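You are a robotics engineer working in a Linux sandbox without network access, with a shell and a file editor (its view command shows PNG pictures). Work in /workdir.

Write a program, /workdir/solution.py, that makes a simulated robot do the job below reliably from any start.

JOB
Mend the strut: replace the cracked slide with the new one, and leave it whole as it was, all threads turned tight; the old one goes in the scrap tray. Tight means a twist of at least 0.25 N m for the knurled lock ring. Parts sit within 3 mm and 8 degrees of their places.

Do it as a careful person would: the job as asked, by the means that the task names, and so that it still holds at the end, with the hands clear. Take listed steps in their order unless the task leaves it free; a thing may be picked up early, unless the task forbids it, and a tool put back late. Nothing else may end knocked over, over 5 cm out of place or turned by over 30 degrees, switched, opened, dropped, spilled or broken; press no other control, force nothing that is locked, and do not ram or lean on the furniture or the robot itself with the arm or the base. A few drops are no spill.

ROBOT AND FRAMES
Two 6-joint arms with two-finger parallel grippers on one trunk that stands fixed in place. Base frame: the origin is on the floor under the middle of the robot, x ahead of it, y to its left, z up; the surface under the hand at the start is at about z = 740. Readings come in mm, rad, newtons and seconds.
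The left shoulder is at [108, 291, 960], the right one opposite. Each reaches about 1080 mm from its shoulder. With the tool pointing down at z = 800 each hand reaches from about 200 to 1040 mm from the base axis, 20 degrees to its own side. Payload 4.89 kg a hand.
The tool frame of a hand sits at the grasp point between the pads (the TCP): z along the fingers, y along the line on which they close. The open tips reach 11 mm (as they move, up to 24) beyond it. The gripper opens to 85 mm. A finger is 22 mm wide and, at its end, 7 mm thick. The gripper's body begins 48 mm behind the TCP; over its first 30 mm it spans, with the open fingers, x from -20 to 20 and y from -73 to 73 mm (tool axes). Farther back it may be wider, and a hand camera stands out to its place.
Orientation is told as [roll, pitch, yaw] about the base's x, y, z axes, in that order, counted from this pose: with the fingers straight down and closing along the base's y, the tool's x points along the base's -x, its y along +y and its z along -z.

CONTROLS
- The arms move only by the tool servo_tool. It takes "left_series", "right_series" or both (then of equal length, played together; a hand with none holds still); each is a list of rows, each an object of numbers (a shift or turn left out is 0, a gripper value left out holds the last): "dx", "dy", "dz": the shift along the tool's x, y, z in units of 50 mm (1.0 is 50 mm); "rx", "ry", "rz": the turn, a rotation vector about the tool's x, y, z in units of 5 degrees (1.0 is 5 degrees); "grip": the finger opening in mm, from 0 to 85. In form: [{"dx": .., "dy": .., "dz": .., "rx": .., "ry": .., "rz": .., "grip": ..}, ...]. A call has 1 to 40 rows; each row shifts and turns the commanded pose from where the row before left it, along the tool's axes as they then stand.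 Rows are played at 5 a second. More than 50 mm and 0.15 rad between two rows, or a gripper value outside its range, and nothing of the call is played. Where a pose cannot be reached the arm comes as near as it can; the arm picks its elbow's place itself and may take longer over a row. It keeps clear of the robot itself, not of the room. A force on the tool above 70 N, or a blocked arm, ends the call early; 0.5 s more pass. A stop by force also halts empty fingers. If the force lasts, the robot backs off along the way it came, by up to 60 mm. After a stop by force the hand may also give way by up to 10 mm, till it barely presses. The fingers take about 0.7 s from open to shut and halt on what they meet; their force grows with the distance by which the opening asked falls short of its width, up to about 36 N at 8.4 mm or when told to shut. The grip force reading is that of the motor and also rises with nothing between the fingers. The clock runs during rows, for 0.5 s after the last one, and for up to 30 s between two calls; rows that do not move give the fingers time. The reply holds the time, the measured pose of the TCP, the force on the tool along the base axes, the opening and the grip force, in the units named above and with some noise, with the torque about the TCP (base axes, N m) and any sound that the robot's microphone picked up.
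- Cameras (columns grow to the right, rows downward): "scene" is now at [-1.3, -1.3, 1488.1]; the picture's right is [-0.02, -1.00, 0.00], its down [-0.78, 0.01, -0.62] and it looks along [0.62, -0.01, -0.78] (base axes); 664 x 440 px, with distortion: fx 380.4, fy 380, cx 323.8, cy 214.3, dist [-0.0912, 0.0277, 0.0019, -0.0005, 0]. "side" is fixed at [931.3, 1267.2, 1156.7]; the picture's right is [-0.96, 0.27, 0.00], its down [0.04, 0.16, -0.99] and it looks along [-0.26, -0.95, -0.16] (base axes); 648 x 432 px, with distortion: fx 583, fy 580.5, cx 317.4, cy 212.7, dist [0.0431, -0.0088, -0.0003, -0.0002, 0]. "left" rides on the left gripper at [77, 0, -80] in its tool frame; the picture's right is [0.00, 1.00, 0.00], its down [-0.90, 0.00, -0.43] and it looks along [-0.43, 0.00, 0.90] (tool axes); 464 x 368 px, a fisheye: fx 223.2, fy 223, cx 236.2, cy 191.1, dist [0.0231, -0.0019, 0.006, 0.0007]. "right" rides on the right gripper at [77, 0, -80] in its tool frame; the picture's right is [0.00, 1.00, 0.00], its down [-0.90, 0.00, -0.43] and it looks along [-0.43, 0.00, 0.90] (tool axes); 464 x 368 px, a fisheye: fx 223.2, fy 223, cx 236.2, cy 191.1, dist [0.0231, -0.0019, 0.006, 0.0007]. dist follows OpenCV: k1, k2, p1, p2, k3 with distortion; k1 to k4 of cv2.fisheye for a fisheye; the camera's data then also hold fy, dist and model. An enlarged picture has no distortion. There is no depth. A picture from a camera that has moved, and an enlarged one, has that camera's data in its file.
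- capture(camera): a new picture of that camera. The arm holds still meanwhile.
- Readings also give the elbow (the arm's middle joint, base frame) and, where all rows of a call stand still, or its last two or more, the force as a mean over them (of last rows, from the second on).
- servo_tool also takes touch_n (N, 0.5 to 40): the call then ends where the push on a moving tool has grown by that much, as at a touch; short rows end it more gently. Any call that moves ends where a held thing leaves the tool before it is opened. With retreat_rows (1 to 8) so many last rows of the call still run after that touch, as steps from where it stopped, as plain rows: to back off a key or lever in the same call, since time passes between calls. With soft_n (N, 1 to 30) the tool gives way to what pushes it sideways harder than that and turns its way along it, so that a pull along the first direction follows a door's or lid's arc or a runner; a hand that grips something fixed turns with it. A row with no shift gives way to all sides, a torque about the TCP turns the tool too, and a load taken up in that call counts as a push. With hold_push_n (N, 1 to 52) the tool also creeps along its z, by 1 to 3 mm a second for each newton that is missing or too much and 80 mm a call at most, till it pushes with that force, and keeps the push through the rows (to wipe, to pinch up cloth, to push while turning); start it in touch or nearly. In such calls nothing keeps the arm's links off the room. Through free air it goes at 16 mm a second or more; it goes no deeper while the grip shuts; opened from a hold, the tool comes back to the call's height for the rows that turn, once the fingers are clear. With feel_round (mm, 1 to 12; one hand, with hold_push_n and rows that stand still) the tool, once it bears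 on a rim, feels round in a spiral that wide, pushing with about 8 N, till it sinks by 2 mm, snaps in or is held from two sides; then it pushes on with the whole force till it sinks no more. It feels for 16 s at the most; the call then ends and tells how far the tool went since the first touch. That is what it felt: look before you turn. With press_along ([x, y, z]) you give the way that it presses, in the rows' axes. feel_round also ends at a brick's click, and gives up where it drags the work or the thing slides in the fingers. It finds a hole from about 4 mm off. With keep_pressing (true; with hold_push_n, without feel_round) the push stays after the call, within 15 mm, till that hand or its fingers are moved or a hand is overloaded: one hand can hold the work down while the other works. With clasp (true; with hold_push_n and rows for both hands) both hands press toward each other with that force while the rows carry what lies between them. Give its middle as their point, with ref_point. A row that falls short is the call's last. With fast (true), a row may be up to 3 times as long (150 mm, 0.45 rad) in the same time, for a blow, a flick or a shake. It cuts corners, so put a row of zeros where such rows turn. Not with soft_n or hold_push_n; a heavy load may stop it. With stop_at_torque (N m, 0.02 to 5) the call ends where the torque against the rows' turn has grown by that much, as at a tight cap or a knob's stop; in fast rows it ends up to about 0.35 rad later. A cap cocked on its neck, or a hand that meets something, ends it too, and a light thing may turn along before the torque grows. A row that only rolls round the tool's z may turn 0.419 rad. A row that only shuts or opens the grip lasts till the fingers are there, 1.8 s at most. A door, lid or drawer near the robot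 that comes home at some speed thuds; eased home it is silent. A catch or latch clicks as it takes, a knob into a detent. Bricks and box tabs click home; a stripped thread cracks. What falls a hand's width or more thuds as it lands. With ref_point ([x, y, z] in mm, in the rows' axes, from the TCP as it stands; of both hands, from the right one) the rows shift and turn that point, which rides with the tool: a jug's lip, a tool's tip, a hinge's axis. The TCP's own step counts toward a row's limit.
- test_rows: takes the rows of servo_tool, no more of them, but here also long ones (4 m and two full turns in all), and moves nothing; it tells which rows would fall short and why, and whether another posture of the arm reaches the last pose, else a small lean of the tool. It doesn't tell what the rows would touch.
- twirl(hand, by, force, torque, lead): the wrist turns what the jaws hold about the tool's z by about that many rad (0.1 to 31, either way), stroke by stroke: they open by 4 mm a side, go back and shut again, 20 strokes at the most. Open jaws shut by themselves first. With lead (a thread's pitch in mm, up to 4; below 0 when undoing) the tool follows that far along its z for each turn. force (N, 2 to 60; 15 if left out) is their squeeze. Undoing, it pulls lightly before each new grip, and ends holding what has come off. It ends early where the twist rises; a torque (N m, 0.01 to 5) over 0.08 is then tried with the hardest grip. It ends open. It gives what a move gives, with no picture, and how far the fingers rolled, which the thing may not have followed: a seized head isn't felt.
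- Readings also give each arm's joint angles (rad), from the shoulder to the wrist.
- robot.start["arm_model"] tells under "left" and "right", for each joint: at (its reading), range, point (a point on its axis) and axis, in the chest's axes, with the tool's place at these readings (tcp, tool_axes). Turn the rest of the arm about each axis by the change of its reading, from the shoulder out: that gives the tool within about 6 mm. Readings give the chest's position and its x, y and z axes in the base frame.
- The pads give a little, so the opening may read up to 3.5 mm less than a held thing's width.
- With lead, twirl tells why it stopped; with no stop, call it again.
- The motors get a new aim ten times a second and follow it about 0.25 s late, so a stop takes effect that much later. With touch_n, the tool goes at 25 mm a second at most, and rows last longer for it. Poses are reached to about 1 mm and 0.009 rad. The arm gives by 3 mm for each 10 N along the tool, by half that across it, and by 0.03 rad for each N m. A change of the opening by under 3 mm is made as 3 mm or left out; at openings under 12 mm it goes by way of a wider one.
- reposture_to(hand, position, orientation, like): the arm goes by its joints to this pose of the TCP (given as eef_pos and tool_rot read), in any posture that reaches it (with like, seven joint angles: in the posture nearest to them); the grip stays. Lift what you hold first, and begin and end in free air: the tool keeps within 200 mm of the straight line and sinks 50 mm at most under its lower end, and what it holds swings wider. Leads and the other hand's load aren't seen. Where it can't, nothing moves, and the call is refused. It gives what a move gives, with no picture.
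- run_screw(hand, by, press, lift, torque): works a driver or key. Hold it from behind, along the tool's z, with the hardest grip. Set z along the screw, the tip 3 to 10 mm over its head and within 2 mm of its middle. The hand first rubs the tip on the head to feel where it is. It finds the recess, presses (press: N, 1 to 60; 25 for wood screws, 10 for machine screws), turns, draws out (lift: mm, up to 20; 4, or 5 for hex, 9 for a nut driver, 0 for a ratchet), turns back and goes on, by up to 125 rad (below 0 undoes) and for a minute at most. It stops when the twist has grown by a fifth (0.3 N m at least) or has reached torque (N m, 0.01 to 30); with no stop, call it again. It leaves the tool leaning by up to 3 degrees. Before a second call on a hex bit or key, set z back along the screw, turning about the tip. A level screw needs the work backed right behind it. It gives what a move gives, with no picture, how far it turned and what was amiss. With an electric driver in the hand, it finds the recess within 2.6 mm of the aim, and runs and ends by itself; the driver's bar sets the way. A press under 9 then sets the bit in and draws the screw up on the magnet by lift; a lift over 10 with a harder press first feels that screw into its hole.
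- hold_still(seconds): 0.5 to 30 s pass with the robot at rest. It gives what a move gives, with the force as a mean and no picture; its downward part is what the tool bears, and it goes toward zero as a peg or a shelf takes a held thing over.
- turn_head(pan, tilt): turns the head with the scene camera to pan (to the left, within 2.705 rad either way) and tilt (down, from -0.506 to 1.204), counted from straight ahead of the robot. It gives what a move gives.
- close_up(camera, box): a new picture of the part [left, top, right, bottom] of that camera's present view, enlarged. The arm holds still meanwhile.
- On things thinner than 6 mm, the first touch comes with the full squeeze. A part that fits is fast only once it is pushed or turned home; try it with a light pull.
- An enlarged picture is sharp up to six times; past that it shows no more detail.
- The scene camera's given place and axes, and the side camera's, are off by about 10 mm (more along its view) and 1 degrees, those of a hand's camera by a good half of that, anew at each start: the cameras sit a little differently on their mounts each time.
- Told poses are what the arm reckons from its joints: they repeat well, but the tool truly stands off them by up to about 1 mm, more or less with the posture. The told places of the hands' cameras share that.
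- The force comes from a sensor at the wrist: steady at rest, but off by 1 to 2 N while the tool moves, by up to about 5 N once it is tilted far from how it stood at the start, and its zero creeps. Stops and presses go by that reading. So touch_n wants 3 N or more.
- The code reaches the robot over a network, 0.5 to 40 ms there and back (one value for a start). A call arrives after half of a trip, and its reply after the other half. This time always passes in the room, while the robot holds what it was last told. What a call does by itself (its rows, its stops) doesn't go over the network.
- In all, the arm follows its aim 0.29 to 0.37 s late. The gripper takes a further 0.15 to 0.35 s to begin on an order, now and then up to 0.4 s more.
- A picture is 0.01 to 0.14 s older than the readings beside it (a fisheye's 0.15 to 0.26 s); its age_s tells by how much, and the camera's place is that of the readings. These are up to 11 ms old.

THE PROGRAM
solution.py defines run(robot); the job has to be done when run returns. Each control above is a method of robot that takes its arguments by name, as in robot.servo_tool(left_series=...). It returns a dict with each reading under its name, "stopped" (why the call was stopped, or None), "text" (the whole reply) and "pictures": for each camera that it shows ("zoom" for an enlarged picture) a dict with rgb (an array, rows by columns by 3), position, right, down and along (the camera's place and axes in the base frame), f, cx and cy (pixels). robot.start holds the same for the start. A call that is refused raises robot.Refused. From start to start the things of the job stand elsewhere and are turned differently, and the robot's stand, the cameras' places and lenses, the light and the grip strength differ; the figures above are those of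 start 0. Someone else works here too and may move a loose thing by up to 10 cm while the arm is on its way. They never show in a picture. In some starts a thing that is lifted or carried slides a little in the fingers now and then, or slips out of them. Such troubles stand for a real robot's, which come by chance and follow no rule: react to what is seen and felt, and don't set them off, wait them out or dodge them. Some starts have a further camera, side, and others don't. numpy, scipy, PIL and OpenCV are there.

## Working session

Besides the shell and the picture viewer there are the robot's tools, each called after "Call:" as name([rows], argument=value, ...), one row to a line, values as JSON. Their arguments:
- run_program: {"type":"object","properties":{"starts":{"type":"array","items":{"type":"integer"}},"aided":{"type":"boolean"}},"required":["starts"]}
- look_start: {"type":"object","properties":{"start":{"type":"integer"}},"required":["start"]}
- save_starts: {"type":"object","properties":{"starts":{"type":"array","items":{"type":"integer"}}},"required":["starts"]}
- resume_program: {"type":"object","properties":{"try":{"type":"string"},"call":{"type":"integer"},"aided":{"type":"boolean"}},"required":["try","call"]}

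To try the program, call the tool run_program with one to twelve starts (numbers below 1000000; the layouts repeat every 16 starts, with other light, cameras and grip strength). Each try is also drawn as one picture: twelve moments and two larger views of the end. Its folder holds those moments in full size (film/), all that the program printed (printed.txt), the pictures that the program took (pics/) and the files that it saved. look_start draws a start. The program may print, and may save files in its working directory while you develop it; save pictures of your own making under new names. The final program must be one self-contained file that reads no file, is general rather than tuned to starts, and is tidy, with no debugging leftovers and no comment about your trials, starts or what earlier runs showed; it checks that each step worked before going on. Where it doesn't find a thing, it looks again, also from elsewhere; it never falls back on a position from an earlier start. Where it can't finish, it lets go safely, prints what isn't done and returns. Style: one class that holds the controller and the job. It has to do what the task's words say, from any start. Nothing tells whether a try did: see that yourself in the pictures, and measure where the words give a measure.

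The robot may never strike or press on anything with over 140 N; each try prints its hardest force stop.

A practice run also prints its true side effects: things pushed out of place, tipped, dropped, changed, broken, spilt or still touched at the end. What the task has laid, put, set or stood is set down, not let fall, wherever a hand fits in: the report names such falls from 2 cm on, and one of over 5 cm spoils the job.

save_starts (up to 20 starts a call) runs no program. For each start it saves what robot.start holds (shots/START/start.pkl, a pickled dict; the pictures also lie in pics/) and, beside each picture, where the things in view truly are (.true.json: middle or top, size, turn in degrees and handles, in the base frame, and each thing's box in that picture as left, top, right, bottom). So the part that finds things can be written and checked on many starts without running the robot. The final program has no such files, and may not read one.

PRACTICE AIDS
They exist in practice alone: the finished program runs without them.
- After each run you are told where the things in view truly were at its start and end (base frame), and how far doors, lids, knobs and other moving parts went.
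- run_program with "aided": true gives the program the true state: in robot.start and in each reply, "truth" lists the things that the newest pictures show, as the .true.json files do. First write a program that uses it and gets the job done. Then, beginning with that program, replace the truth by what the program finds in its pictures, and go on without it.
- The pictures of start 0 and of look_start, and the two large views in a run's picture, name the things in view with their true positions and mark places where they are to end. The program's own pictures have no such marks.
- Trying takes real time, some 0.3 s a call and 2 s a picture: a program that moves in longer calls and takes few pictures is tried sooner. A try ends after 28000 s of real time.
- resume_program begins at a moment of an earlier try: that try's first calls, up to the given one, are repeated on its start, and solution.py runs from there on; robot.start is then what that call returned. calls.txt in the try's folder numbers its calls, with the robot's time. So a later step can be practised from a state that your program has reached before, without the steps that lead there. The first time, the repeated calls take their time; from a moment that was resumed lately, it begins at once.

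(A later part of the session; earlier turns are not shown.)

```bash
cd /workdir; wc -l src/* dev/*.py; cat mk.sh
```

```text
   116 src/a_geometry.py
   237 src/b_vision.py
   204 src/c_models.py
   218 src/d_motion.py
    95 src/e_survey.py
   297 src/f_parts.py
   298 src/g_job.py
    75 dev/dev.py
    55 dev/dims.py
    18 dev/e1.py
    14 dev/e10.py
    12 dev/e11.py
    21 dev/e2.py
    15 dev/e3.py
     8 dev/e4.py
    21 dev/e5.py
    14 dev/e6.py
     9 dev/e7.py
    11 dev/e8.py
    12 dev/e9.py
    99 dev/lib.py
    19 dev/off.py
     6 dev/resume.py
     1 dev/state.py
    21 dev/sub.py
     6 dev/t1.py
    26 dev/t2.py
    20 dev/t3.py
     9 dev/t4.py
    14 dev/t5.py
     9 dev/t6.py
    14 dev/t7.py
     6 dev/t8.py
    24 dev/t9.py
    33 dev/vt.py
    19 dev/x1.py
    13 dev/x2.py
     2 dev/x3.py
     5 dev/x4.py
  2096 total
#!/bin/bash
# ./mk.sh [dev files]: builds solution.py from src/ plus dev files
cat src/*.py "$@" > solution.py
```

```bash
cd /workdir; cat src/a_geometry.py src/b_vision.py src/c_models.py
```

```text
"""Mend the strut: swap the cracked slide for the new one and put the strut together again.

Lengths are in mm, poses are 4 x 4 matrices. The strut's frame has its origin on the bench under
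the post, x along the brace tube and z up; the pin's knob is on its +y side.
"""
from collections import namedtuple
from functools import lru_cache
from itertools import groupby, product

import cv2
import numpy as np
from numpy.linalg import inv, norm
from scipy.spatial import ConvexHull
from scipy.spatial.transform import Rotation

Shape = namedtuple("Shape", "points tangents faces sharp solids")
Solid = namedtuple("Solid", "corners planes centre radius")
Part = namedtuple("Part", "colour middle size spot rests fitting loose")
Grasp = namedtuple("Grasp", "pose width")

UP = np.array([0.0, 0.0, 1.0])


# ---------------------------------------------------------------- geometry

def frame(shift=(0, 0, 0), yaw=0, pitch=0, roll=0):
    pose = np.eye(4)
    pose[:3, :3] = Rotation.from_euler("xyz", [roll, pitch, yaw], degrees=True).as_matrix()
    pose[:3, 3] = shift
    return pose


def twist(step):
    """The pose of a shift step[:3] with a rotation vector step[3:]."""
    pose = np.eye(4)
    pose[:3, :3] = Rotation.from_rotvec(step[3:]).as_matrix()
    pose[:3, 3] = step[:3]
    return pose


def untwist(pose):
    return np.r_[pose[:3, 3], Rotation.from_matrix(pose[:3, :3]).as_rotvec()]


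def apply(pose, points):
    return np.asarray(points, float) @ pose[:3, :3].T + pose[:3, 3]


def yaw_of(pose):
    return np.degrees(np.arctan2(pose[1, 0], pose[0, 0]))


def turned(pose, point, axis, degrees):
    """The pose turned about an axis through a point."""
    return frame(point) @ twist(np.r_[0, 0, 0, np.radians(degrees) * axis]) @ frame(-point) @ pose


def angle_between(a, b):
    return np.degrees(np.arctan2(norm(np.cross(a, b)), a @ b))


def box(xs, ys, zs):
    return np.array(list(product(xs, ys, zs)), float)


def lathe(profile, axis=2, at=(0, 0, 0), sides=40):
    """Corners of a convex body of revolution; the profile lists (radius, place along the axis)."""
    angles = (np.arange(sides) + 0.5) * 2 * np.pi / sides
    rings = [np.c_[r * np.cos(angles), r * np.sin(angles), np.full(sides, h)] for r, h in profile]
    return np.roll(np.vstack(rings), axis + 1, axis=1) + at


def rod(radius, low, high, **where):
    return lathe([(radius, low), (radius, high)], **where)


def shape(*bodies, spacing=1.0):
    """A union of convex bodies, with points sampled along all their edges."""
    points, tangents, faces, solids = [], [], [], []
    for corners in bodies:
        hull = ConvexHull(corners)
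        normals = hull.equations[:, :3]
        for i, (simplex, neighbours) in enumerate(zip(hull.simplices, hull.neighbors)):
            for k, j in enumerate(neighbours):
                if j > i and normals[i] @ normals[j] < 0.9999:
                    a, b = corners[np.delete(simplex, k)]
                    count = max(1, round(norm(b - a) / spacing))
                    points.append(a + np.outer((np.arange(count) + 0.5) / count, b - a))
                    tangents += [(b - a) / norm(b - a)] * count
                    faces += [normals[[i, j]]] * count
        centre = corners.mean(0)
        solids.append(Solid(corners, np.unique(hull.equations.round(5), axis=0), centre,
                            norm(corners - centre, axis=1).max()))
    faces = np.array(faces)
    sharp = (faces[:, 0] * faces[:, 1]).sum(1) < 0.8
    return Shape(np.vstack(points), np.array(tangents), faces, sharp, solids)


def hidden(points, eye, things):
    """Which points the (shape, pose) things hide from the eye."""
    mask = np.zeros(len(points), bool)
    for body, pose in things:
        back = inv(pose)
        start = apply(back, points)
        rays = apply(back, eye) - start
        reach = norm(rays, axis=1)
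        rays /= reach[:, None]
        for solid in body.solids:
            near = np.flatnonzero(~mask & (norm(np.cross(solid.centre - start, rays), axis=1) < solid.radius))
            slope = rays[near] @ solid.planes[:, :3].T
            height = start[near] @ solid.planes[:, :3].T + solid.planes[:, 3] + 0.02
            cut = -height / np.where(np.abs(slope) < 1e-9, 1e-9, slope)
            enter = np.where(slope < 0, cut, 0).max(1, initial=0)
            leave = np.minimum(np.where(slope >= 0, cut, np.inf).min(1, initial=np.inf), reach[near])
            mask[near] = leave > enter
    return mask


# ---------------------------------------------------------------- vision

BINS = 12


def project(lens, points):
    """Pixels of points given in a camera's own frame."""
    x, y, z = np.moveaxis(points, -1, 0)
    if lens.get("model") == "fisheye":
        off = np.hypot(x, y) + 1e-9
        angle = np.arctan2(off, z)
        gain = angle * np.polyval([*lens["dist"][::-1], 1], np.minimum(angle, 1.6) ** 2) / off
        a, b = x * gain, y * gain
    else:
        a, b = x / np.maximum(z, 1), y / np.maximum(z, 1)
        if "dist" in lens:
            k1, k2, p1, p2, k3 = lens["dist"]
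            r2 = np.minimum(a * a + b * b, 4)
            gain = np.polyval([k3, k2, k1, 1], r2)
            a, b = (a * gain + 2 * p1 * a * b + p2 * (r2 + 2 * a * a),
                    b * gain + 2 * p2 * a * b + p1 * (r2 + 2 * b * b))
    return np.stack([lens["cx"] + lens["f"] * a, lens["cy"] + lens.get("fy", lens["f"]) * b], -1)


def camera_pose(picture):
    pose = np.eye(4)
    axes = np.c_[picture["right"], picture["down"], picture["along"]]
    pose[:3, :3] = Rotation.from_matrix(axes).as_matrix()
    pose[:3, 3] = picture["position"]
    return pose


def edge_maps(rgb):
    """Edge points to a fraction of a pixel, and per direction the distance to the nearest and its number."""
    image = cv2.GaussianBlur(np.log(rgb.astype(np.float32) + 60), (0, 0), 1.2)
    gx, gy = (cv2.Sobel(image, cv2.CV_32F, k, 1 - k, scale=1 / 8) for k in (1, 0))
    xx, yy, xy = (gx * gx).mean(2), (gy * gy).mean(2), (gx * gy).mean(2)
    strength = np.sqrt((xx + yy + np.hypot(xx - yy, 2 * xy)) / 2)
    angle = np.arctan2(2 * xy, xx - yy) / 2
    cols, rows = np.meshgrid(*(np.arange(n, dtype=np.float32) for n in strength.shape[::-1]))
    far_before, before, after, far_after = (
        cv2.remap(strength, cols + s * np.cos(angle), rows + s * np.sin(angle), cv2.INTER_LINEAR, borderValue=1e3)
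        for s in (-3.5, -1, 1, 3.5))
    floor = np.clip(3.5 * np.percentile(strength, 35), 0.009, 0.02)
    ridge = (strength >= before) & (strength > after) & (strength > 1.4 * np.minimum(far_before, far_after) + floor)
    _, chain, facts, _ = cv2.connectedComponentsWithStats(ridge.astype(np.uint8))
    ridge &= facts[chain, cv2.CC_STAT_AREA] >= 7
    slide = (after - before) / np.maximum(2 * (2 * strength - before - after), 1e-9)
    places = np.dstack([cols + slide * np.cos(angle), rows + slide * np.sin(angle)])
    distances, nearest = [], []
    for k in range(BINS):
        chosen = ridge & (np.abs(np.sin(angle - k * np.pi / BINS)) < 0.3)
        chosen[0, 0] = True
        distance, label = cv2.distanceTransformWithLabels((~chosen).astype(np.uint8), cv2.DIST_L2, 5,
                                                          labelType=cv2.DIST_LABEL_PIXEL)
        distances.append(distance)
        nearest.append(np.flatnonzero(chosen).astype(np.int32)[label - 1])
    return places.reshape(-1, 2), np.array(distances), np.array(nearest)


def outline(view, body, pose, others, most=500):
    """The visible edge points of a posed shape: their numbers and their normals in the picture."""
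    eye = view["pose"][:3, 3]
    facing = np.einsum("nfk,nk->nf", body.faces, apply(inv(pose), eye) - body.points) > 0
    index = np.flatnonzero((facing[:, 0] != facing[:, 1]) | (body.sharp & facing[:, 0]))
    to_camera = inv(view["pose"]) @ pose
    pixels = project(view, apply(to_camera, body.points[index]))
    index = index[((pixels > 3) & (pixels < np.array(view["rgb"].shape[1::-1]) - 4)).all(1)]
    index = index[::len(index) // (2 * most) + 1]
    index = index[~hidden(apply(pose, body.points[index]), eye, [(body, pose), *others, *view["hand"]])]
    ends = [project(view, apply(to_camera, body.points[index] + s * body.tangents[index])) for s in (-0.2, 0.2)]
    along = ends[1] - ends[0]
    length = norm(along, axis=1)
    keep = length > 0.3 * np.median(length) if len(index) else np.zeros(0, bool)
    return index[keep], (along[keep] / length[keep, None])[:, ::-1] * [1, -1]


def lookup(view, pixels, normals, table):
    bins = np.round(np.arctan2(normals[:, 1], normals[:, 0]) * BINS / np.pi).astype(int) % BINS
    cols, rows = np.moveaxis(np.clip(pixels.round(), 0, np.array(table.shape[:0:-1]) - 1).astype(int), -1, 0)
    return table[bins, rows, cols]


def edge_scores(views, body, pose, others, shifts, slack, colour=None, most=120):
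    """For each shift of the pose, the share of its outline that has an edge within about slack mm, by that colour."""
    total, count = np.zeros(len(shifts)), 0
    for view in views:
        index, normals = outline(view, body, pose, others, most)
        back = inv(view["pose"])
        points = apply(back @ pose, body.points[index])
        width = np.maximum(slack * view["f"] / norm(points, axis=1), 1.5)
        pixels = project(view, points + (shifts @ back[:3, :3].T)[:, None])
        hits = np.exp(-0.5 * (lookup(view, pixels, normals, view["edges"][1]) / width) ** 2)
        if colour:
            hits *= 0.3 + 0.7 * lookup(view, pixels, normals, spread_colour(view, colour))
        total += hits.sum(1)
        count += len(index)
    return total / max(count, 20)


def refine(views, body, pose, others, spread, pivot, slack=2.0, mount_spread=np.zeros(6)):
    """Draws a shape's outline onto the edges in the views.

    spread tells how far the pose may be off along and about the axes of the pivot (mm, rad), mount_spread the
    same for the camera on its mount. Returns the pose and the correction of the mount.
    """
    scale = np.r_[spread, mount_spread]
    state = np.zeros(12)
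    lever = inv(pivot) @ pose
    for width in np.geomspace(slack, 0.25, 6):
        posed = [dict(view, pose=view["pose"] @ twist(state[6:])) for view in views]
        outlines = [outline(view, body, pivot @ twist(state[:6]) @ lever, others) for view in posed]
        for _ in range(3):
            matrix, vector = np.eye(12), -state / np.maximum(scale, 1e-9)
            for view, (index, normals) in zip(views, outlines):
                to_camera = inv(view["pose"] @ twist(state[6:])) @ pivot @ twist(state[:6])
                own = apply(lever, body.points[index])
                points = apply(to_camera, own)
                pixels = project(view, points)
                found = view["edges"][0][lookup(view, pixels, normals, view["edges"][2])]
                per_mm = view["f"] / norm(points, axis=1)
                miss = norm(found - pixels, axis=1) / np.maximum(width * per_mm, 1.2)
                weight = np.exp(-0.25 * miss ** 2) / np.maximum(0.6 * per_mm, 1.5) / np.sqrt(1 + len(index) / 200)
                pull = np.stack([((project(view, points + 0.01 * e) - pixels) * normals).sum(1) / 0.01
                                 for e in np.eye(3)], 1)
                own_pull = pull @ to_camera[:3, :3]
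                rows = np.c_[own_pull, np.cross(own, own_pull), -pull, -np.cross(points, pull)]
                rows *= scale * weight[:, None]
                matrix += rows.T @ rows
                vector += rows.T @ (weight * ((found - pixels) * normals).sum(1))
            state += scale * np.linalg.solve(matrix, vector)
    return pivot @ twist(state[:6]) @ lever, twist(state[6:])


def balance(rgb):
    """The gains that give the green bench mat its usual colour in a camera's pictures."""
    pixels = cv2.blur(rgb, (3, 3)).reshape(-1, 3).astype(float)
    light = pixels.sum(1)
    r, g, b = pixels.T / (light + 30)
    green = (g - r > 0.035) & (g - b > 0.005) & (light > 120)
    if green.sum() < 500:
        return np.ones(3)
    lit = green & (np.abs(light / np.percentile(light[green], 65) - 1) < 0.1)
    return [105, 129, 116] / np.median(pixels[lit], axis=0)


def colours(view):
    """How much each pixel looks like each kind of surface, from 0 to 1."""
    if "colours" in view:
        return view["colours"]
    image = cv2.GaussianBlur((view["rgb"] * view["gain"]).astype(np.float32), (0, 0), 0.7)
    r, g, b = np.moveaxis(image, 2, 0) / (image.sum(2) + 30)
    light = image.sum(2) / 350

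    def over(value, level, blur=0.04):
        return np.clip((value - level) / blur + 0.5, 0, 1)

    green = over(g - r, 0.03, 0.03) * over(g - b, -0.005, 0.03)
    plain = (1 - green) * over(0.09, np.maximum(np.abs(r - b), np.abs(r - g)))
    view["colours"] = {
        "mat": green * over(light, 0.25, 0.1),
        "wood": over(r - b, 0.08) * over(r - g, 0.02) * over(0.17, r - g) * over(0.17, g - b),
        "gold": over(g - b, 0.15) * over(r - g, -0.02),
        "blue": over(b - r, 0.11) * over(b - g, 0.07),
        "red": over(r - g, 0.2, 0.08) * over(0.08, g - b),
        "pale": plain * over(light, 0.8, 0.3),
        "grey": plain * over(light, 0.45, 0.2),
        "dark": np.maximum(over(0.27, light, 0.1), plain * over(0.8, light, 0.2)) * over(0.1, np.abs(r - b))}
    return view["colours"]


def spread_colour(view, colour):
    """A table for lookup that tells where a colour is within about a millimetre."""
    size = 2 * max(2, round(view["f"] / 160)) + 1
    near = cv2.dilate(colours(view)[colour], np.ones((size, size), np.uint8))
    return np.broadcast_to(near, (BINS, *near.shape))


def unoccluded(view, things):
    """A mask of the picture without the things, the gripper and a fisheye's black corners."""
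    mask = np.ones(view["rgb"].shape[:2], np.uint8)
    for body, pose in [*view["hand"], *things]:
        for solid in body.solids:
            corners = solid.corners if len(solid.corners) > 16 else (solid.corners[:, None] + solid.corners) / 2
            seen = apply(inv(view["pose"]) @ pose, corners.reshape(-1, 3))
            if (seen[:, 2] > 0).any():
                pixels = np.clip(project(view, seen[seen[:, 2] > 0]), -4e3, 4e3).astype(np.int32)
                cv2.fillConvexPoly(mask, cv2.convexHull(pixels), 0)
    if view.get("model") == "fisheye":
        rows, cols = np.indices(mask.shape)
        mask[np.hypot(cols - view["cx"], rows - view["cy"]) > 1.03 * view["f"]] = 0
    return mask.astype(np.float32)


def colour_at(views, colour, grid, things=()):
    """For each view and place of the grid how much it shows that colour there; NaN where the place is out of sight."""
    layers = []
    for view in views:
        seen = apply(inv(view["pose"]), grid)
        pixels = np.where(seen[..., 2:] > 20, project(view, seen), -9).astype(np.float32)
        value, valid = (cv2.remap(image, pixels, None, cv2.INTER_LINEAR)
                        for image in (colours(view)[colour], unoccluded(view, things)))
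        layers.append(np.where(valid > 0.99, value, np.nan))
    return np.array(layers)


def seen_mean(values):
    return np.nansum(values, 0) / np.maximum(np.isfinite(values).sum(0), 1)


def plane_grid(centre, reach, cell):
    steps = np.arange(-(reach // cell), reach // cell + 1) * cell
    return np.stack(np.meshgrid(steps, steps, [0], indexing="ij"), -1)[:, :, 0] + np.asarray(centre, float)


def sweep(views, pattern, centre, reach, yaws, cell=5, keep=1, things=()):
    """The likeliest (score, pose) of a pattern on the bench. It lists (colour, height, places) that belong to a thing."""
    pad = int(max(norm(places, axis=1).max() for _, _, places in pattern) / cell) + 1
    grid = plane_grid(centre, reach + pad * cell, cell)
    size = len(grid) - 2 * pad
    maps = [seen_mean(colour_at(views, colour, grid + [0, 0, height], things)) for colour, height, _ in pattern]
    best, best_yaw = np.zeros((size, size)), np.zeros((size, size))
    for yaw in yaws:
        score = np.ones((size, size))
        for layer, (_, _, places) in zip(maps, pattern):
            offsets = np.round(places @ frame(yaw=yaw)[:2, :2].T / cell).astype(int) + pad
            score *= 0.1 + sum(layer[i:i + size, j:j + size] for i, j in offsets) / len(offsets)
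        best_yaw[score > best] = yaw
        best = np.maximum(best, score)
    grid, found = grid[pad:-pad, pad:-pad], []
    for _ in range(keep):
        top = np.unravel_index(best.argmax(), best.shape)
        found.append((best[top] ** (1 / len(pattern)) - 0.1, frame(grid[top], best_yaw[top])))
        best[norm(grid - grid[top], axis=2) < 35] = 0
    return found


# ---------------------------------------------------------------- the things

BENCH = 740
SEATS = {"stand": (0, 0, 0), "old slide": (0, 0, 52), "new slide": (0, 0, 52), "tube": (30, 0, 68),
         "pin": (30, 0, 68), "spacer": (0, 0, 82), "collar": (0, 0, 104), "ring": (0, 0, 118), "cap": (0, 0, 140)}
SLIDE = [rod(16.8, 0, 30), rod(12.5, -0.1, 30.1), *[rod(3.6, y, y + 5.05, axis=1, at=(30, 0, 16)) for y in (-9.65, 4.6)],
         box((16.8, 43.9), (4.7, 9.55), (0.5, 29.3)), box((16.8, 43.9), (-9.55, -4.7), (0.5, 29.3)),
         box((16.8, 44), (-9.4, 9.4), (0.4, 6.5))]
BODIES = {
    "stand": [box((-60, 260), (-50, 50), (0, 11.8)), box((-24.5, 24.5), (-29.6, 29.6), (12, 38)),
              rod(11, 38, 158.5), lathe([(11, 158.5), (9, 162.3)]), rod(14, 46, 52),
              box((180, 238.6), (-19.7, 19.7), (12, 57)), box((231, 238.6), (-19.7, 19.7), (57, 71.8)),
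              box((180, 230.8), (12, 19.7), (57, 69)), box((180, 230.8), (-19.7, -12), (57, 69)),
              *[rod(4, 11.8, 12.2, at=(x, y, 0)) for x in (-48, 248) for y in (-38, 38)],
              *[rod(3.8, 38, 38.5, at=(x, y, 0)) for x in (-17, 17) for y in (-22, 22)]],
    "old slide": SLIDE,
    "new slide": SLIDE,
    "tube": [box((-11.8, 17), (-3.85, 3.85), (-9.9, 9.9)), lathe([(11, 17), (13.8, 21), (13.8, 46), (11, 50)], axis=0),
             rod(11, 50, 200, axis=0), rod(3.5, -4, 4, axis=1)],
    "pin": [lathe([(1.6, -15), (3, -13), (3, 10)], axis=1), rod(8.1, 10, 13.1, axis=1, sides=8),
            rod(5.5, 13.1, 20, axis=1), lathe([(8.1, 20), (8.1, 35.1), (7, 36.2)], axis=1, sides=8)],
    "spacer": [rod(15, 0, 22), rod(12.3, -0.1, 22.1)],
    "collar": [rod(15.5, 0, 14), rod(12.5, -0.1, 14.1), box((-36, -15.5), (-2.9, 2.9), (0.3, 13.7))],
    "ring": [rod(18.4, 0, 16), rod(12.5, -0.1, 16.1)],
    "cap": [rod(15.4, 0, 26), lathe([(15.4, 26), (12, 30)]), box((-9.8, 9.8), (-3.9, 3.9), (30, 54))],
    "tray": [box((-75, 75), (-60, 60), (0, 4)), *[box((-75, 75), (y, y + 3), (0, 30)) for y in (-60, 57)],
             *[box((x, x + 3), (-60, 60), (0, 30)) for x in (-75, 72)]],
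    "leaflet": [np.vstack([box((-210, 210), (0, -193), [0]), box((-210, 210), (-140, -193), [265])])],
}
SHAPES = {name: shape(*bodies, spacing=1 if name not in ("tray", "leaflet") else 3) for name, bodies in BODIES.items()}
STACK = ["old slide", "tube", "pin", "spacer", "collar", "ring", "cap"]
WHOLE = shape(*[corners + SEATS[name] for name in ["stand", *STACK] for corners in BODIES[name]])
UPRIGHTS = shape(*BODIES["stand"][1:])


def places(xs, ys):
    return np.array(list(product(xs, ys)), float)


def circle(radius, count=12):
    return rod(radius, 0, 0, sides=count)[:count, :2]


PATTERNS = {
    "stand": [("blue", 34, places((-19, 0, 19), (-23, 23))), ("gold", 126, circle(9, 6)), ("dark", 160, circle(6, 6)),
              ("wood", 12, places((-48, 70, 110, 150, 200, 248), (-40, 40))),
              ("mat", 0, np.vstack([places(range(-40, 260, 50), (-68, 68)), places((-80, 285), (-30, 0, 30))]))],
    "tray": [("red", 28, np.vstack([places((-70, 70), range(-50, 51, 25)), places(range(-50, 51, 25), (-55, 55))])),
             ("red", 5, places((-40, 0, 40), (-25, 25))),
             ("mat", 20, np.vstack([places((-92, 92), (-40, 0, 40)), places((-50, 0, 50), (-77, 77))]))],
    "leaflet": [("pale", 10, places(range(-200, 201, 25), [-5])), ("pale", 130, places((-202, -105, 0, 105, 202), [-66])),
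                ("pale", 255, places(range(-200, 201, 25), [-129])), ("mat", 0, places(range(-200, 201, 25), [14])),
                ("mat", 0, places((-228, 228), (-5, -25)))],
}


# ---------------------------------------------------------------- the arm

DOWN = np.diag([-1.0, 1.0, -1.0, 1.0])


def grasps(point, width, depths, yaws=(0,), pitches=(0,), axis=UP, turns=(0,)):
    """Grasps in a part's frame that pinch the point, so deep between the fingers, also turned about the part's axis."""
    return [Grasp(turned(frame(point, yaw, pitch) @ DOWN @ frame((0, 0, -depth)), np.zeros(3), np.array(axis), turn), width)
            for depth in depths for pitch in pitches for yaw in yaws for turn in turns]


def around(step):
    return sorted(range(-180, 180, step), key=abs)


def pinches(point, width, yaws=around(20)):
    """Grasps from all sides, for a part that lies the wrong way."""
    return grasps(point, width, (20, 13), yaws, around(12))


def slide_part(colour):
    return Part(colour, (13, 0, 15), 90, (150, 150), [(0, 0), (9.5, 90), (9.5, -90)],
                grasps((34, 0, 19), 19.2, [12], pitches=(25, 18, 32)),
                pinches((0, 0, 15), 33.6, (0, 180, 25, -25, 155, -155)) + pinches((13.5, 0, 15), 60.7, (90, -90)))


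PARTS = {
    "old slide": slide_part("grey"),
    "new slide": slide_part("dark"),
    "tube": Part("pale", (94, 0, 0), 250, (124, 92), [(1, roll) for roll in (0, 24, -24, 48, -48, 72, -72)],
                 grasps((62, 0, 0), 22, [19], pitches=(15, 8), axis=(1, 0, 0), turns=range(-56, 57, 4)),
                 grasps((90, 0, 0), 22, [19], (0, 180), (0, 15, -15), (1, 0, 0), range(-100, 101, 4))),
    "pin": Part("gold", (0, 14, 0), 80, (-30, 104), [(0, 0), (0, -90)],
                grasps((0, 28, 0), 15.2, [21.5], [-90], (-15, -8, -22)),
                pinches((0, 26, 0), 15.2, (90, -90))),
    "spacer": Part("pale", (0, 0, 11), 70, (-92, 100), [(0, 0), (0, 90)],
                   grasps((0, 0, 17), 29.6, [19], around(30)), pinches((0, 0, 11), 29.6)),
    "collar": Part("pale", (-10, 0, 7), 85, (110, 152), [(0, 0), (-20, 90), (-20, -90)],
                   grasps((0, 0, 7), 30.5, [18.5], (0, 180, 30, -30, 150, -150)),
                   pinches((0, 0, 7), 30.5, (0, 180, 25, -25, 155, -155)) + pinches((-10, 0, 7), 51.5, (90, -90))),
    "ring": Part("gold", (0, 0, 8), 70, (40, 152), [(0, 0), (0, 90)],
                 grasps((0, 0, 8), 38, [21], around(30)), pinches((0, 0, 8), 38)),
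    "cap": Part("dark", (0, 0, 24), 90, (-62, 160), [(0, 0), (0, 90), *[(pitch, 90) for pitch in (30, -30, 60, -60, 90)]],
                grasps((0, 0, 13), 30.5, [17], around(30)), pinches((0, 0, 15), 30.5)),
}
ROUND = ("spacer", "ring")
LENGTHWISE = {"tube": 0, "pin": 1}  # the axis of the parts that lie on their side
SAG = frame(roll=-3.5)  # of the pin in its holes
POST_TOP = 162
PITCH = 1.5     # of the ring's thread
THREAD = 4      # how far above its seat the ring is free of the thread
TIGHT = 0.3     # N m, with a margin over what the job asks
GAPE = 14       # how much wider than a part the fingers open
HOVER = 60      # how high above a grasp the hand stops to look
FOUND = 0.3     # the share of a part's outline that has to show


def resting(name, rest):
    """A part's pose when it lies on the plane z = 0 with that (pitch, roll) and has its middle over the origin."""
    pose = frame(pitch=rest[0], roll=rest[1])
    pose[:3, 3] = -apply(pose, PARTS[name].middle)
    pose[2, 3] -= apply(pose, SHAPES[name].points)[:, 2].min()
    return pose


def close_range(name):
    """The middle and the size of the piece of a part that a close picture should show."""
    return ((18, 0, 0), 90) if name == "tube" else (PARTS[name].middle, PARTS[name].size + 10)


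def footprint(name):
    """The pattern of a part that rests on the mat."""
    points = apply(resting(name, PARTS[name].rests[0]), SHAPES[name].points)
    hull = points[ConvexHull(points[:, :2]).vertices, :2]
    directions = circle(1, 16)
    rim = hull[(directions @ hull.T).argmax(1)] + 14 * directions
    inner = points[::len(points) // 24, :2] * 0.85
    return [(PARTS[name].colour, 0.7 * points[:, 2].max(), inner), ("mat", 0, rim)]


def finger_reach(width):
    """How far the tips stand out beyond the TCP."""
    return 24.5 - 0.0024 * (width - 10) ** 2


@lru_cache
def gripper(width):
    tip, half = finger_reach(width), width / 2
    side = [box((-11, 11), (half, half + 7.5), (tip - 37.5, tip)),
            np.vstack([box((-8, 8), (half + 7, half + 11), [tip - 14]), box((-13, 13), (half + 7, half + 22), [tip - 38])]),
            np.vstack([box((-18, 18), (half + 1, half + 28), [tip - 40]), box((-20, 20), (5, 60 + half / 3), [-65])])]
    body = np.vstack([box((-20, 20), (-42, 42), [-48]), box((-38, 38), (-42, 42), (-95, -130))])
    return shape(*side, *[corners * [1, -1, 1] for corners in side], body, spacing=5)


def posture(tool, axis, side):
    """The last joint's angle and balls (x, y, z, radius) round the arm's links, or None if the pose is out of reach."""
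    tip, along = tool[:3, 3], tool[:3, 2]
    wrist = tip - 242 * along
    x, y = (wrist - axis)[:2]
    if np.hypot(x, y) < 230 or min(norm(tip[:2]), norm(wrist[:2])) < 300:
        return None
    swing = np.arctan2(y, x) + side * np.arcsin(134 / np.hypot(x, y))
    ahead, left = np.array([np.cos(swing), np.sin(swing), 0]), np.array([-np.sin(swing), np.cos(swing), 0])
    link = np.cross(along, left)
    if norm(link) < 0.3:
        return None
    link /= norm(link)
    bend = wrist - 100 * link
    forearm_end = bend + side * 127 * left
    out, up = (forearm_end - axis) @ ahead, forearm_end[2] - axis[2]
    span = np.hypot(out, up)
    if not 200 < span < 808 or out < 60:
        return None
    rise = np.arctan2(up, out) + np.arccos((425 ** 2 + span ** 2 - 392 ** 2) / (2 * 425 * span))
    elbow = axis + 425 * (np.cos(rise) * ahead + [0, 0, np.sin(rise)])
    centres = np.vstack([np.linspace(elbow, forearm_end, 12), np.linspace(forearm_end + side * 25 * left, bend, 5),
                         np.linspace(bend, wrist, 4), np.linspace(wrist - 20 * along, tip - 140 * along, 4)])
    balls = np.vstack([np.c_[centres, np.full(len(centres), 48)],
                       np.c_[apply(tool, [(83, 0, -96), (55, 0, -108)]), [24, 24]]])
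    return np.arctan2(link @ tool[:3, 1], -link @ tool[:3, 0]), balls


def gap(balls, body, pose):
    """The least distance between balls (x, y, z, radius) and a posed shape; it counts up to 30 mm."""
    centres, least = apply(inv(pose), balls[:, :3]), 30.0
    for solid in body.solids:
        near = norm(centres - solid.centre, axis=1) - balls[:, 3] < solid.radius + least
        if near.any():
            heights = (centres[near] @ solid.planes[:, :3].T + solid.planes[:, 3]).max(1)
            least = min(least, (heights - balls[near, 3]).min())
    return least


def dots(body, pose, most=400):
    """Balls without size along a shape's edges."""
    points = apply(pose, body.points[::len(body.points) // most + 1])
    return np.c_[points, np.zeros(len(points))]


def lean_and_spin(tool):
    """A tool's orientation as a turn about the vertical, followed by a lean away from straight down."""
    axis = np.cross([0, 0, -1], tool[:3, 2])
    lean = axis / max(norm(axis), 1e-9) * np.arccos(np.clip(-tool[2, 2], -1, 1))
    upright = twist(np.r_[0, 0, 0, -lean]) @ tool @ DOWN
    return lean, np.arctan2(upright[1, 0], upright[0, 0])
```

```bash
cd /workdir; cat src/d_motion.py src/e_survey.py
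```

```text
class Mender:
    """Drives one arm through the job."""

    def __init__(self, robot):
        self.robot = robot
        self.reading = robot.start
        self.hand = "left"
        self.aim = self.tool()
        self.settled = 1
        self.mount = np.eye(4)
        self.lens = None
        self.gain = None
        self.strut = None
        self.poses = {}
        self.held = None
        self.hold = np.eye(4)
        self.held_width = 0
        self.force_zero = np.zeros(3)
        self.overview = []
        self.room = None

    # ------------------------------------------------------------ readings

    def read(self, name):
        return np.array(self.reading[f"{self.hand}_{name}"], float)

    def tool(self):
        pose = frame(self.read("eef_pos"), *np.degrees(self.read("tool_rot"))[::-1])
        return pose @ DOWN

    def width(self):
        return float(self.read("gripper_width"))

    def use(self, hand):
        self.hand, self.settled = hand, 1
        self.aim = self.tool()

    # ------------------------------------------------------------ planning

    def side(self):
        return 1 if self.hand == "left" else -1

    def shoulder(self):
        return np.array(self.reading["chest position"]) + [60, self.side() * 420, 0]

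    def posture(self, tool):
        return posture(tool, self.shoulder(), self.side())

    def things(self, *left_out):
        return [(SHAPES[name], pose) for name, pose in self.poses.items() if name not in (self.held, *left_out)]

    def clear(self, tool, width, margin, left_out=(), load=None):
        """Whether the arm reaches the pose, with the hand and its load (shape, pose in the hand) clear of all else."""
        arm = self.posture(tool)
        if arm is None or abs(arm[0]) > 2.98 or (arm[1][:, 2] - arm[1][:, 3]).min() < BENCH + 10:
            return False
        hand = gripper(round(width))
        balls = np.vstack([dots(hand, tool), *([dots(load[0], tool @ load[1], 200)] if load else [])])
        if balls[:, 2].min() < self.strut[2, 3] + min(margin, 10):
            return False
        for body, pose in self.things(*left_out):
            wide = 12 if body is SHAPES["leaflet"] else 0
            if min(gap(balls, body, pose) - wide, gap(arm[1], body, pose) - wide,
                   gap(dots(body, pose), hand, tool)) < margin:
                return False
        return True

    def way(self, start, goal, step=35, turn=0.12):
        """Poses along a straight way; the hand turns the way round that its last joint allows."""
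        ends = []
        for tool in (start, goal):
            lean, spin = lean_and_spin(tool)
            arm = self.posture(tool)
            swing = np.arctan2(*(tool[:3, 3] - self.shoulder())[1::-1])
            near = swing - (arm[0] if arm else 0)
            ends.append(np.r_[tool[:3, 3], lean, near + (spin - near + np.pi) % (2 * np.pi) - np.pi])
        change = ends[1] - ends[0]
        count = int(max(norm(change[:3]) / step, norm(change[3:]) / turn)) + 1
        return [twist(p[:6]) @ frame(yaw=np.degrees(p[6])) @ DOWN for p in np.linspace(*ends, count + 1)[1:]]

    def route(self, goal):
        """Up, across and down again, as low as the things on the way allow; None if there is no such way."""
        load = (SHAPES[self.held], self.hold) if self.held else None

        def free(start, end, margin):
            return all(self.clear(pose, self.width(), margin(pose[:3, 3]), load=load) for pose in self.way(start, end, 20))

        def across(place):
            return min(12, 0.3 * norm(place - self.aim[:3, 3]) - 3, 0.3 * norm(place - goal[:3, 3]) + 1)

        if not self.clear(goal, self.width(), 1, load=load):
            return None
        step, extras = goal[2, 3] - self.aim[2, 3], (0, 30, 60, 100, 150, 210, 280)
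        level = [(max(step, 0) + extra, max(-step, 0) + extra) for extra in extras]
        for rises in level + sorted(product(extras, extras), key=sum):
            first, second = (frame(rise * UP) @ pose for rise, pose in zip(rises, (self.aim, goal)))
            legs = [(self.aim, first, lambda _: -3), (second, goal, lambda _: 1), (first, second, across)]
            if all(free(*leg) for leg in legs):
                corners = [self.aim, first, second, goal]
                return [pose for start, end in zip(corners, corners[1:]) if norm(untwist(inv(start) @ end)) > 1e-3
                        for pose in self.way(start, end)]
        return None

    # ------------------------------------------------------------ moving

    def play(self, poses, grip=None, rest=2, **options):
        """Leads the hand through the poses. Returns why it was stopped, or None."""
        poses = [*poses, *[poses[-1] if poses else self.aim] * rest]
        for first in range(0, len(poses), 40):
            rows = []
            for pose in poses[first:first + 40]:
                step = untwist(inv(self.aim) @ pose)
                row = dict(zip(("dx", "dy", "dz", "rx", "ry", "rz"), np.r_[step[:3] / 50, np.degrees(step[3:]) / 5].round(6).tolist()))
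                rows.append(row if grip is None else dict(row, grip=float(grip)))
                self.aim = pose
            self.reading = self.robot.servo_tool(**{self.hand + "_series": rows}, **options)
            stopped = self.follow_aim("hold_push_n" in options)
            if stopped:
                return stopped
        return None

    def follow_aim(self, crept):
        """Keeps track of the commanded pose, which the rows count from."""
        tool = self.tool()
        force = tool[:3, :3].T @ self.force()
        loaded = norm(force) > 6
        if loaded:
            tool = tool @ frame(-force * [0.15, 0.15, 0.3])
        error = untwist(inv(self.aim) @ tool)
        stopped = self.reading["stopped"]
        if not stopped and not crept and (norm(error[:3]) > 5 or norm(error[3:]) > 0.06):
            stopped = "fell short"
        if stopped or crept:
            self.aim, self.settled = tool, 1
        elif not loaded:
            self.settled = min(self.settled + 1, 5)
            self.aim = self.aim @ twist(error / self.settled)
        return stopped

    def go(self, goal, step=35, turn=0.12, **options):
        return self.play(self.way(self.aim, goal, step, turn), **options)

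    def spin(self, goal, step, **options):
        """Turns the hand about its own axis in steps of that many rad, and then settles at the goal."""
        way = self.way(self.aim, goal, turn=step)
        angles = np.cumsum([untwist(inv(a) @ b)[5] for a, b in zip([self.aim, *way], way)])
        return self.play([*[self.aim @ frame(yaw=np.degrees(angle)) for angle in angles], goal], rest=1, **options)

    def shift(self, by, step=35, **options):
        return self.go(frame(by) @ self.aim, step, **options)

    def grip(self, width):
        return self.play([], grip=width, rest=1)

    def travel(self, goal):
        poses = self.route(goal)
        stopped = "there is no free way" if poses is None else self.play(poses)
        if stopped:
            raise RuntimeError(stopped)

    def force(self):
        return self.read("ft_force") - self.force_zero

    def ease(self, goal, force, step):
        """Goes straight to the goal until the hand meets that force. Returns by how much it is short of the goal."""
        way = goal[:3, 3] - self.aim[:3, 3]
        if self.go(goal, step, touch_n=force, rest=1):
            self.play([])
            self.check_grip()
        return (goal - self.tool())[:3, 3] @ way / max(norm(way), 1e-6)

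    def check_grip(self):
        if self.held and self.width() < self.held_width - 5:
            raise RuntimeError(f"the {self.held} has left the fingers")

    # ------------------------------------------------------------ looking

    def view(self, picture):
        pose = camera_pose(picture) @ self.mount
        hand = [(gripper(round(self.width())), self.tool())]
        if self.gain is None:
            self.gain = balance(picture["rgb"])
        return dict(picture, pose=pose, hand=hand, gain=self.gain, edges=edge_maps(picture["rgb"]))

    def glance(self):
        picture = self.robot.capture(camera=self.hand)["pictures"][self.hand]
        self.lens = dict(picture, pose=inv(self.tool()) @ camera_pose(picture))
        return self.view(picture)

    def eye(self, tool):
        return tool @ self.lens["pose"] @ self.mount

    def zoom(self, point, size):
        """An enlarged picture of about size mm round a point."""
        seen = apply(inv(self.eye(self.tool())), point)
        half = np.clip(self.lens["f"] * np.arctan2(size / 2, norm(seen)), 32, 150)
        limit = np.array(self.lens["rgb"].shape[1::-1])
        middle = np.clip(project(self.lens, seen), half, limit - half)
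        corners = np.r_[middle - half, middle + half].astype(int).tolist()
        return self.view(self.robot.close_up(camera=self.hand, box=corners)["pictures"]["zoom"])

    def viewpoint(self, point, distance, yaw, pitch=0, roll=0):
        """The tool's pose that has the point before its camera, in the clear part of the picture."""
        tool = frame(yaw=yaw, pitch=pitch, roll=roll) @ DOWN
        tool[:3, 3] = point - apply(self.eye(tool), distance * np.array([0, -0.2, 0.98]))
        return tool

    def look_at(self, point, distance, yaw, size=None, pitch=0):
        """A picture of the point from above, leaning toward the robot if it has to; None if the arm can't get there."""
        tool = self.viewpoint(point, distance, yaw, pitch)
        x, y = (point - self.shoulder())[:2]
        for lean in (0, 12, 24, 36):
            poses = self.route(turned(tool, point, np.array([y, -x, 0]) / np.hypot(x, y), lean))
            if poses is not None and not self.play(poses):
                return self.zoom(point, size) if size else self.glance()
        return None

    # ------------------------------------------------------------ getting to know the bench

    def at(self, *point):
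        return apply(self.strut, point)

    def heading(self):
        return yaw_of(self.strut)

    def park_arm(self, hand):
        self.use(hand)
        self.go(frame((420, self.side() * 450, 1200)) @ DOWN, grip=85)

    def find_strut(self):
        """Finds the strut and the leaflet with the head's camera, and chooses the arm."""
        picture = self.robot.start["pictures"]["scene"]
        for pan, tilt in ((0, 0.85), (0.45, 0.8), (-0.45, 0.8), (0, 0.6), (None, None)):
            views = [dict(picture, pose=camera_pose(picture), hand=[], gain=balance(picture["rgb"]))]
            score, pose = sweep(views, PATTERNS["stand"], (700, 0, BENCH), 700, range(0, 360, 5))[0]
            if score > 0.55:
                break
            if pan is None:
                raise RuntimeError("the strut is not in sight")
            self.park_arm("left")
            self.park_arm("right")
            self.robot.turn_head(pan=pan, tilt=tilt)
            picture = self.robot.capture(camera="scene")["pictures"]["scene"]
        self.strut = self.poses["stand"] = pose
        self.poses["leaflet"] = sweep(views, PATTERNS["leaflet"], pose[:3, 3], 500, range(0, 360, 4))[0][1]
        idle, busy = ("right", "left") if pose[1, 3] > 0 else ("left", "right")
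        self.park_arm(idle)
        self.use(busy)
        self.glance()
        self.gain = None

    def fit_strut(self, views, slack):
        """Refines the strut's pose together with the camera's place on its mount."""
        self.strut, mount = refine(views, WHOLE, self.strut, [], [10, 10, 0.7, 0.001, 0.001, 0.05], self.strut, slack,
                                   np.array([6, 6, 6, 0.012, 0.012, 0.012]))
        self.remount(views, mount)
        self.poses.update({name: self.seat(name) for name in ["stand", *STACK]})
        self.poses["pin"] = self.seat("pin") @ SAG

    def remount(self, views, correction):
        self.mount = self.mount @ correction
        for view in views:
            view["pose"] = view["pose"] @ correction

    def seat(self, name):
        return self.strut @ frame(SEATS[name])

    def survey(self):
        """Measures the strut, calibrates the hand's camera on it, and maps the bench round it."""
        views = [self.look_at(self.at(90, 0, 50), 400, self.heading() + turn) for turn in (90, 0, -90, 180)]
        views = [view for view in views if view]
        if len(views) < 2:
            raise RuntimeError("the arm can't get over the strut")
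        rows, seen = [], []
        for view in views:
            _, pose = sweep([view], PATTERNS["stand"], self.at(0, 0, 0), 70, self.heading() + np.arange(-24, 25, 2), cell=2)[0]
            pose, _ = refine([view], WHOLE, pose, [], [5, 5, 5, 0.01, 0.01, 0.05], pose, 4)
            rows.append(np.c_[np.eye(2), -view["pose"][:2, :2]])
            seen.append(pose)
        solution = np.linalg.lstsq(np.vstack(rows), np.concatenate([pose[:2, 3] for pose in seen]), rcond=None)[0]
        self.strut = frame((*solution[:2], BENCH), yaw_of(np.mean(seen, axis=0)))
        self.remount(views, frame((*solution[2:], 0)))
        self.fit_strut(views, 5)
        wide = [self.look_at(self.at(u, 40, 0), 450, self.heading() + turn) for u, turn in ((380, 0), (-200, -90))]
        wide = views + [view for view in wide if view]
        self.find_furniture("leaflet", wide)
        self.find_furniture("tray", wide)
        near = [self.look_at(self.at(*point), distance, self.heading() + turn, size, pitch)
                for point, distance, turn, size, pitch in (((200, 0, 50), 220, -90, 170, 0), ((10, 0, 90), 230, -90, 200, -20),
                                                           ((10, 0, 90), 230, 0, 200, -5), ((20, 0, 90), 240, 90, 200, 15))]
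        near = [view for view in near if view]
        before = self.mount
        self.fit_strut(views + near, 2)
        for view in wide[len(views):]:
            view["pose"] = view["pose"] @ inv(before) @ self.mount
        if edge_scores(near, WHOLE, self.strut, [], np.zeros((1, 3)), 0.5)[0] < 0.25:
            raise RuntimeError("the strut does not look as expected")
        self.overview = wide
        self.map_mat()

    def find_furniture(self, name, views):
        score, pose = sweep(views, PATTERNS[name], self.at(0, -50, 0), 450, range(0, 360, 3), cell=4)[0]
        if score > 0.5:
            self.poses[name], _ = refine(views, SHAPES[name], pose, self.things(name), [5, 5, 0, 0, 0, 0.05], pose, 4)
        return score > 0.5

    def map_mat(self):
        """For each place round the strut, how far the bare mat reaches from it."""
        grid = apply(self.strut, plane_grid((0, 0, 0), 500, 5))
        bare = np.nan_to_num(colour_at(self.overview, "mat", grid)).max(0) > 0.6
        self.room = 5 * cv2.distanceTransform(np.pad(bare[1:-1, 1:-1], 1).astype(np.uint8), cv2.DIST_L2, 5)
```

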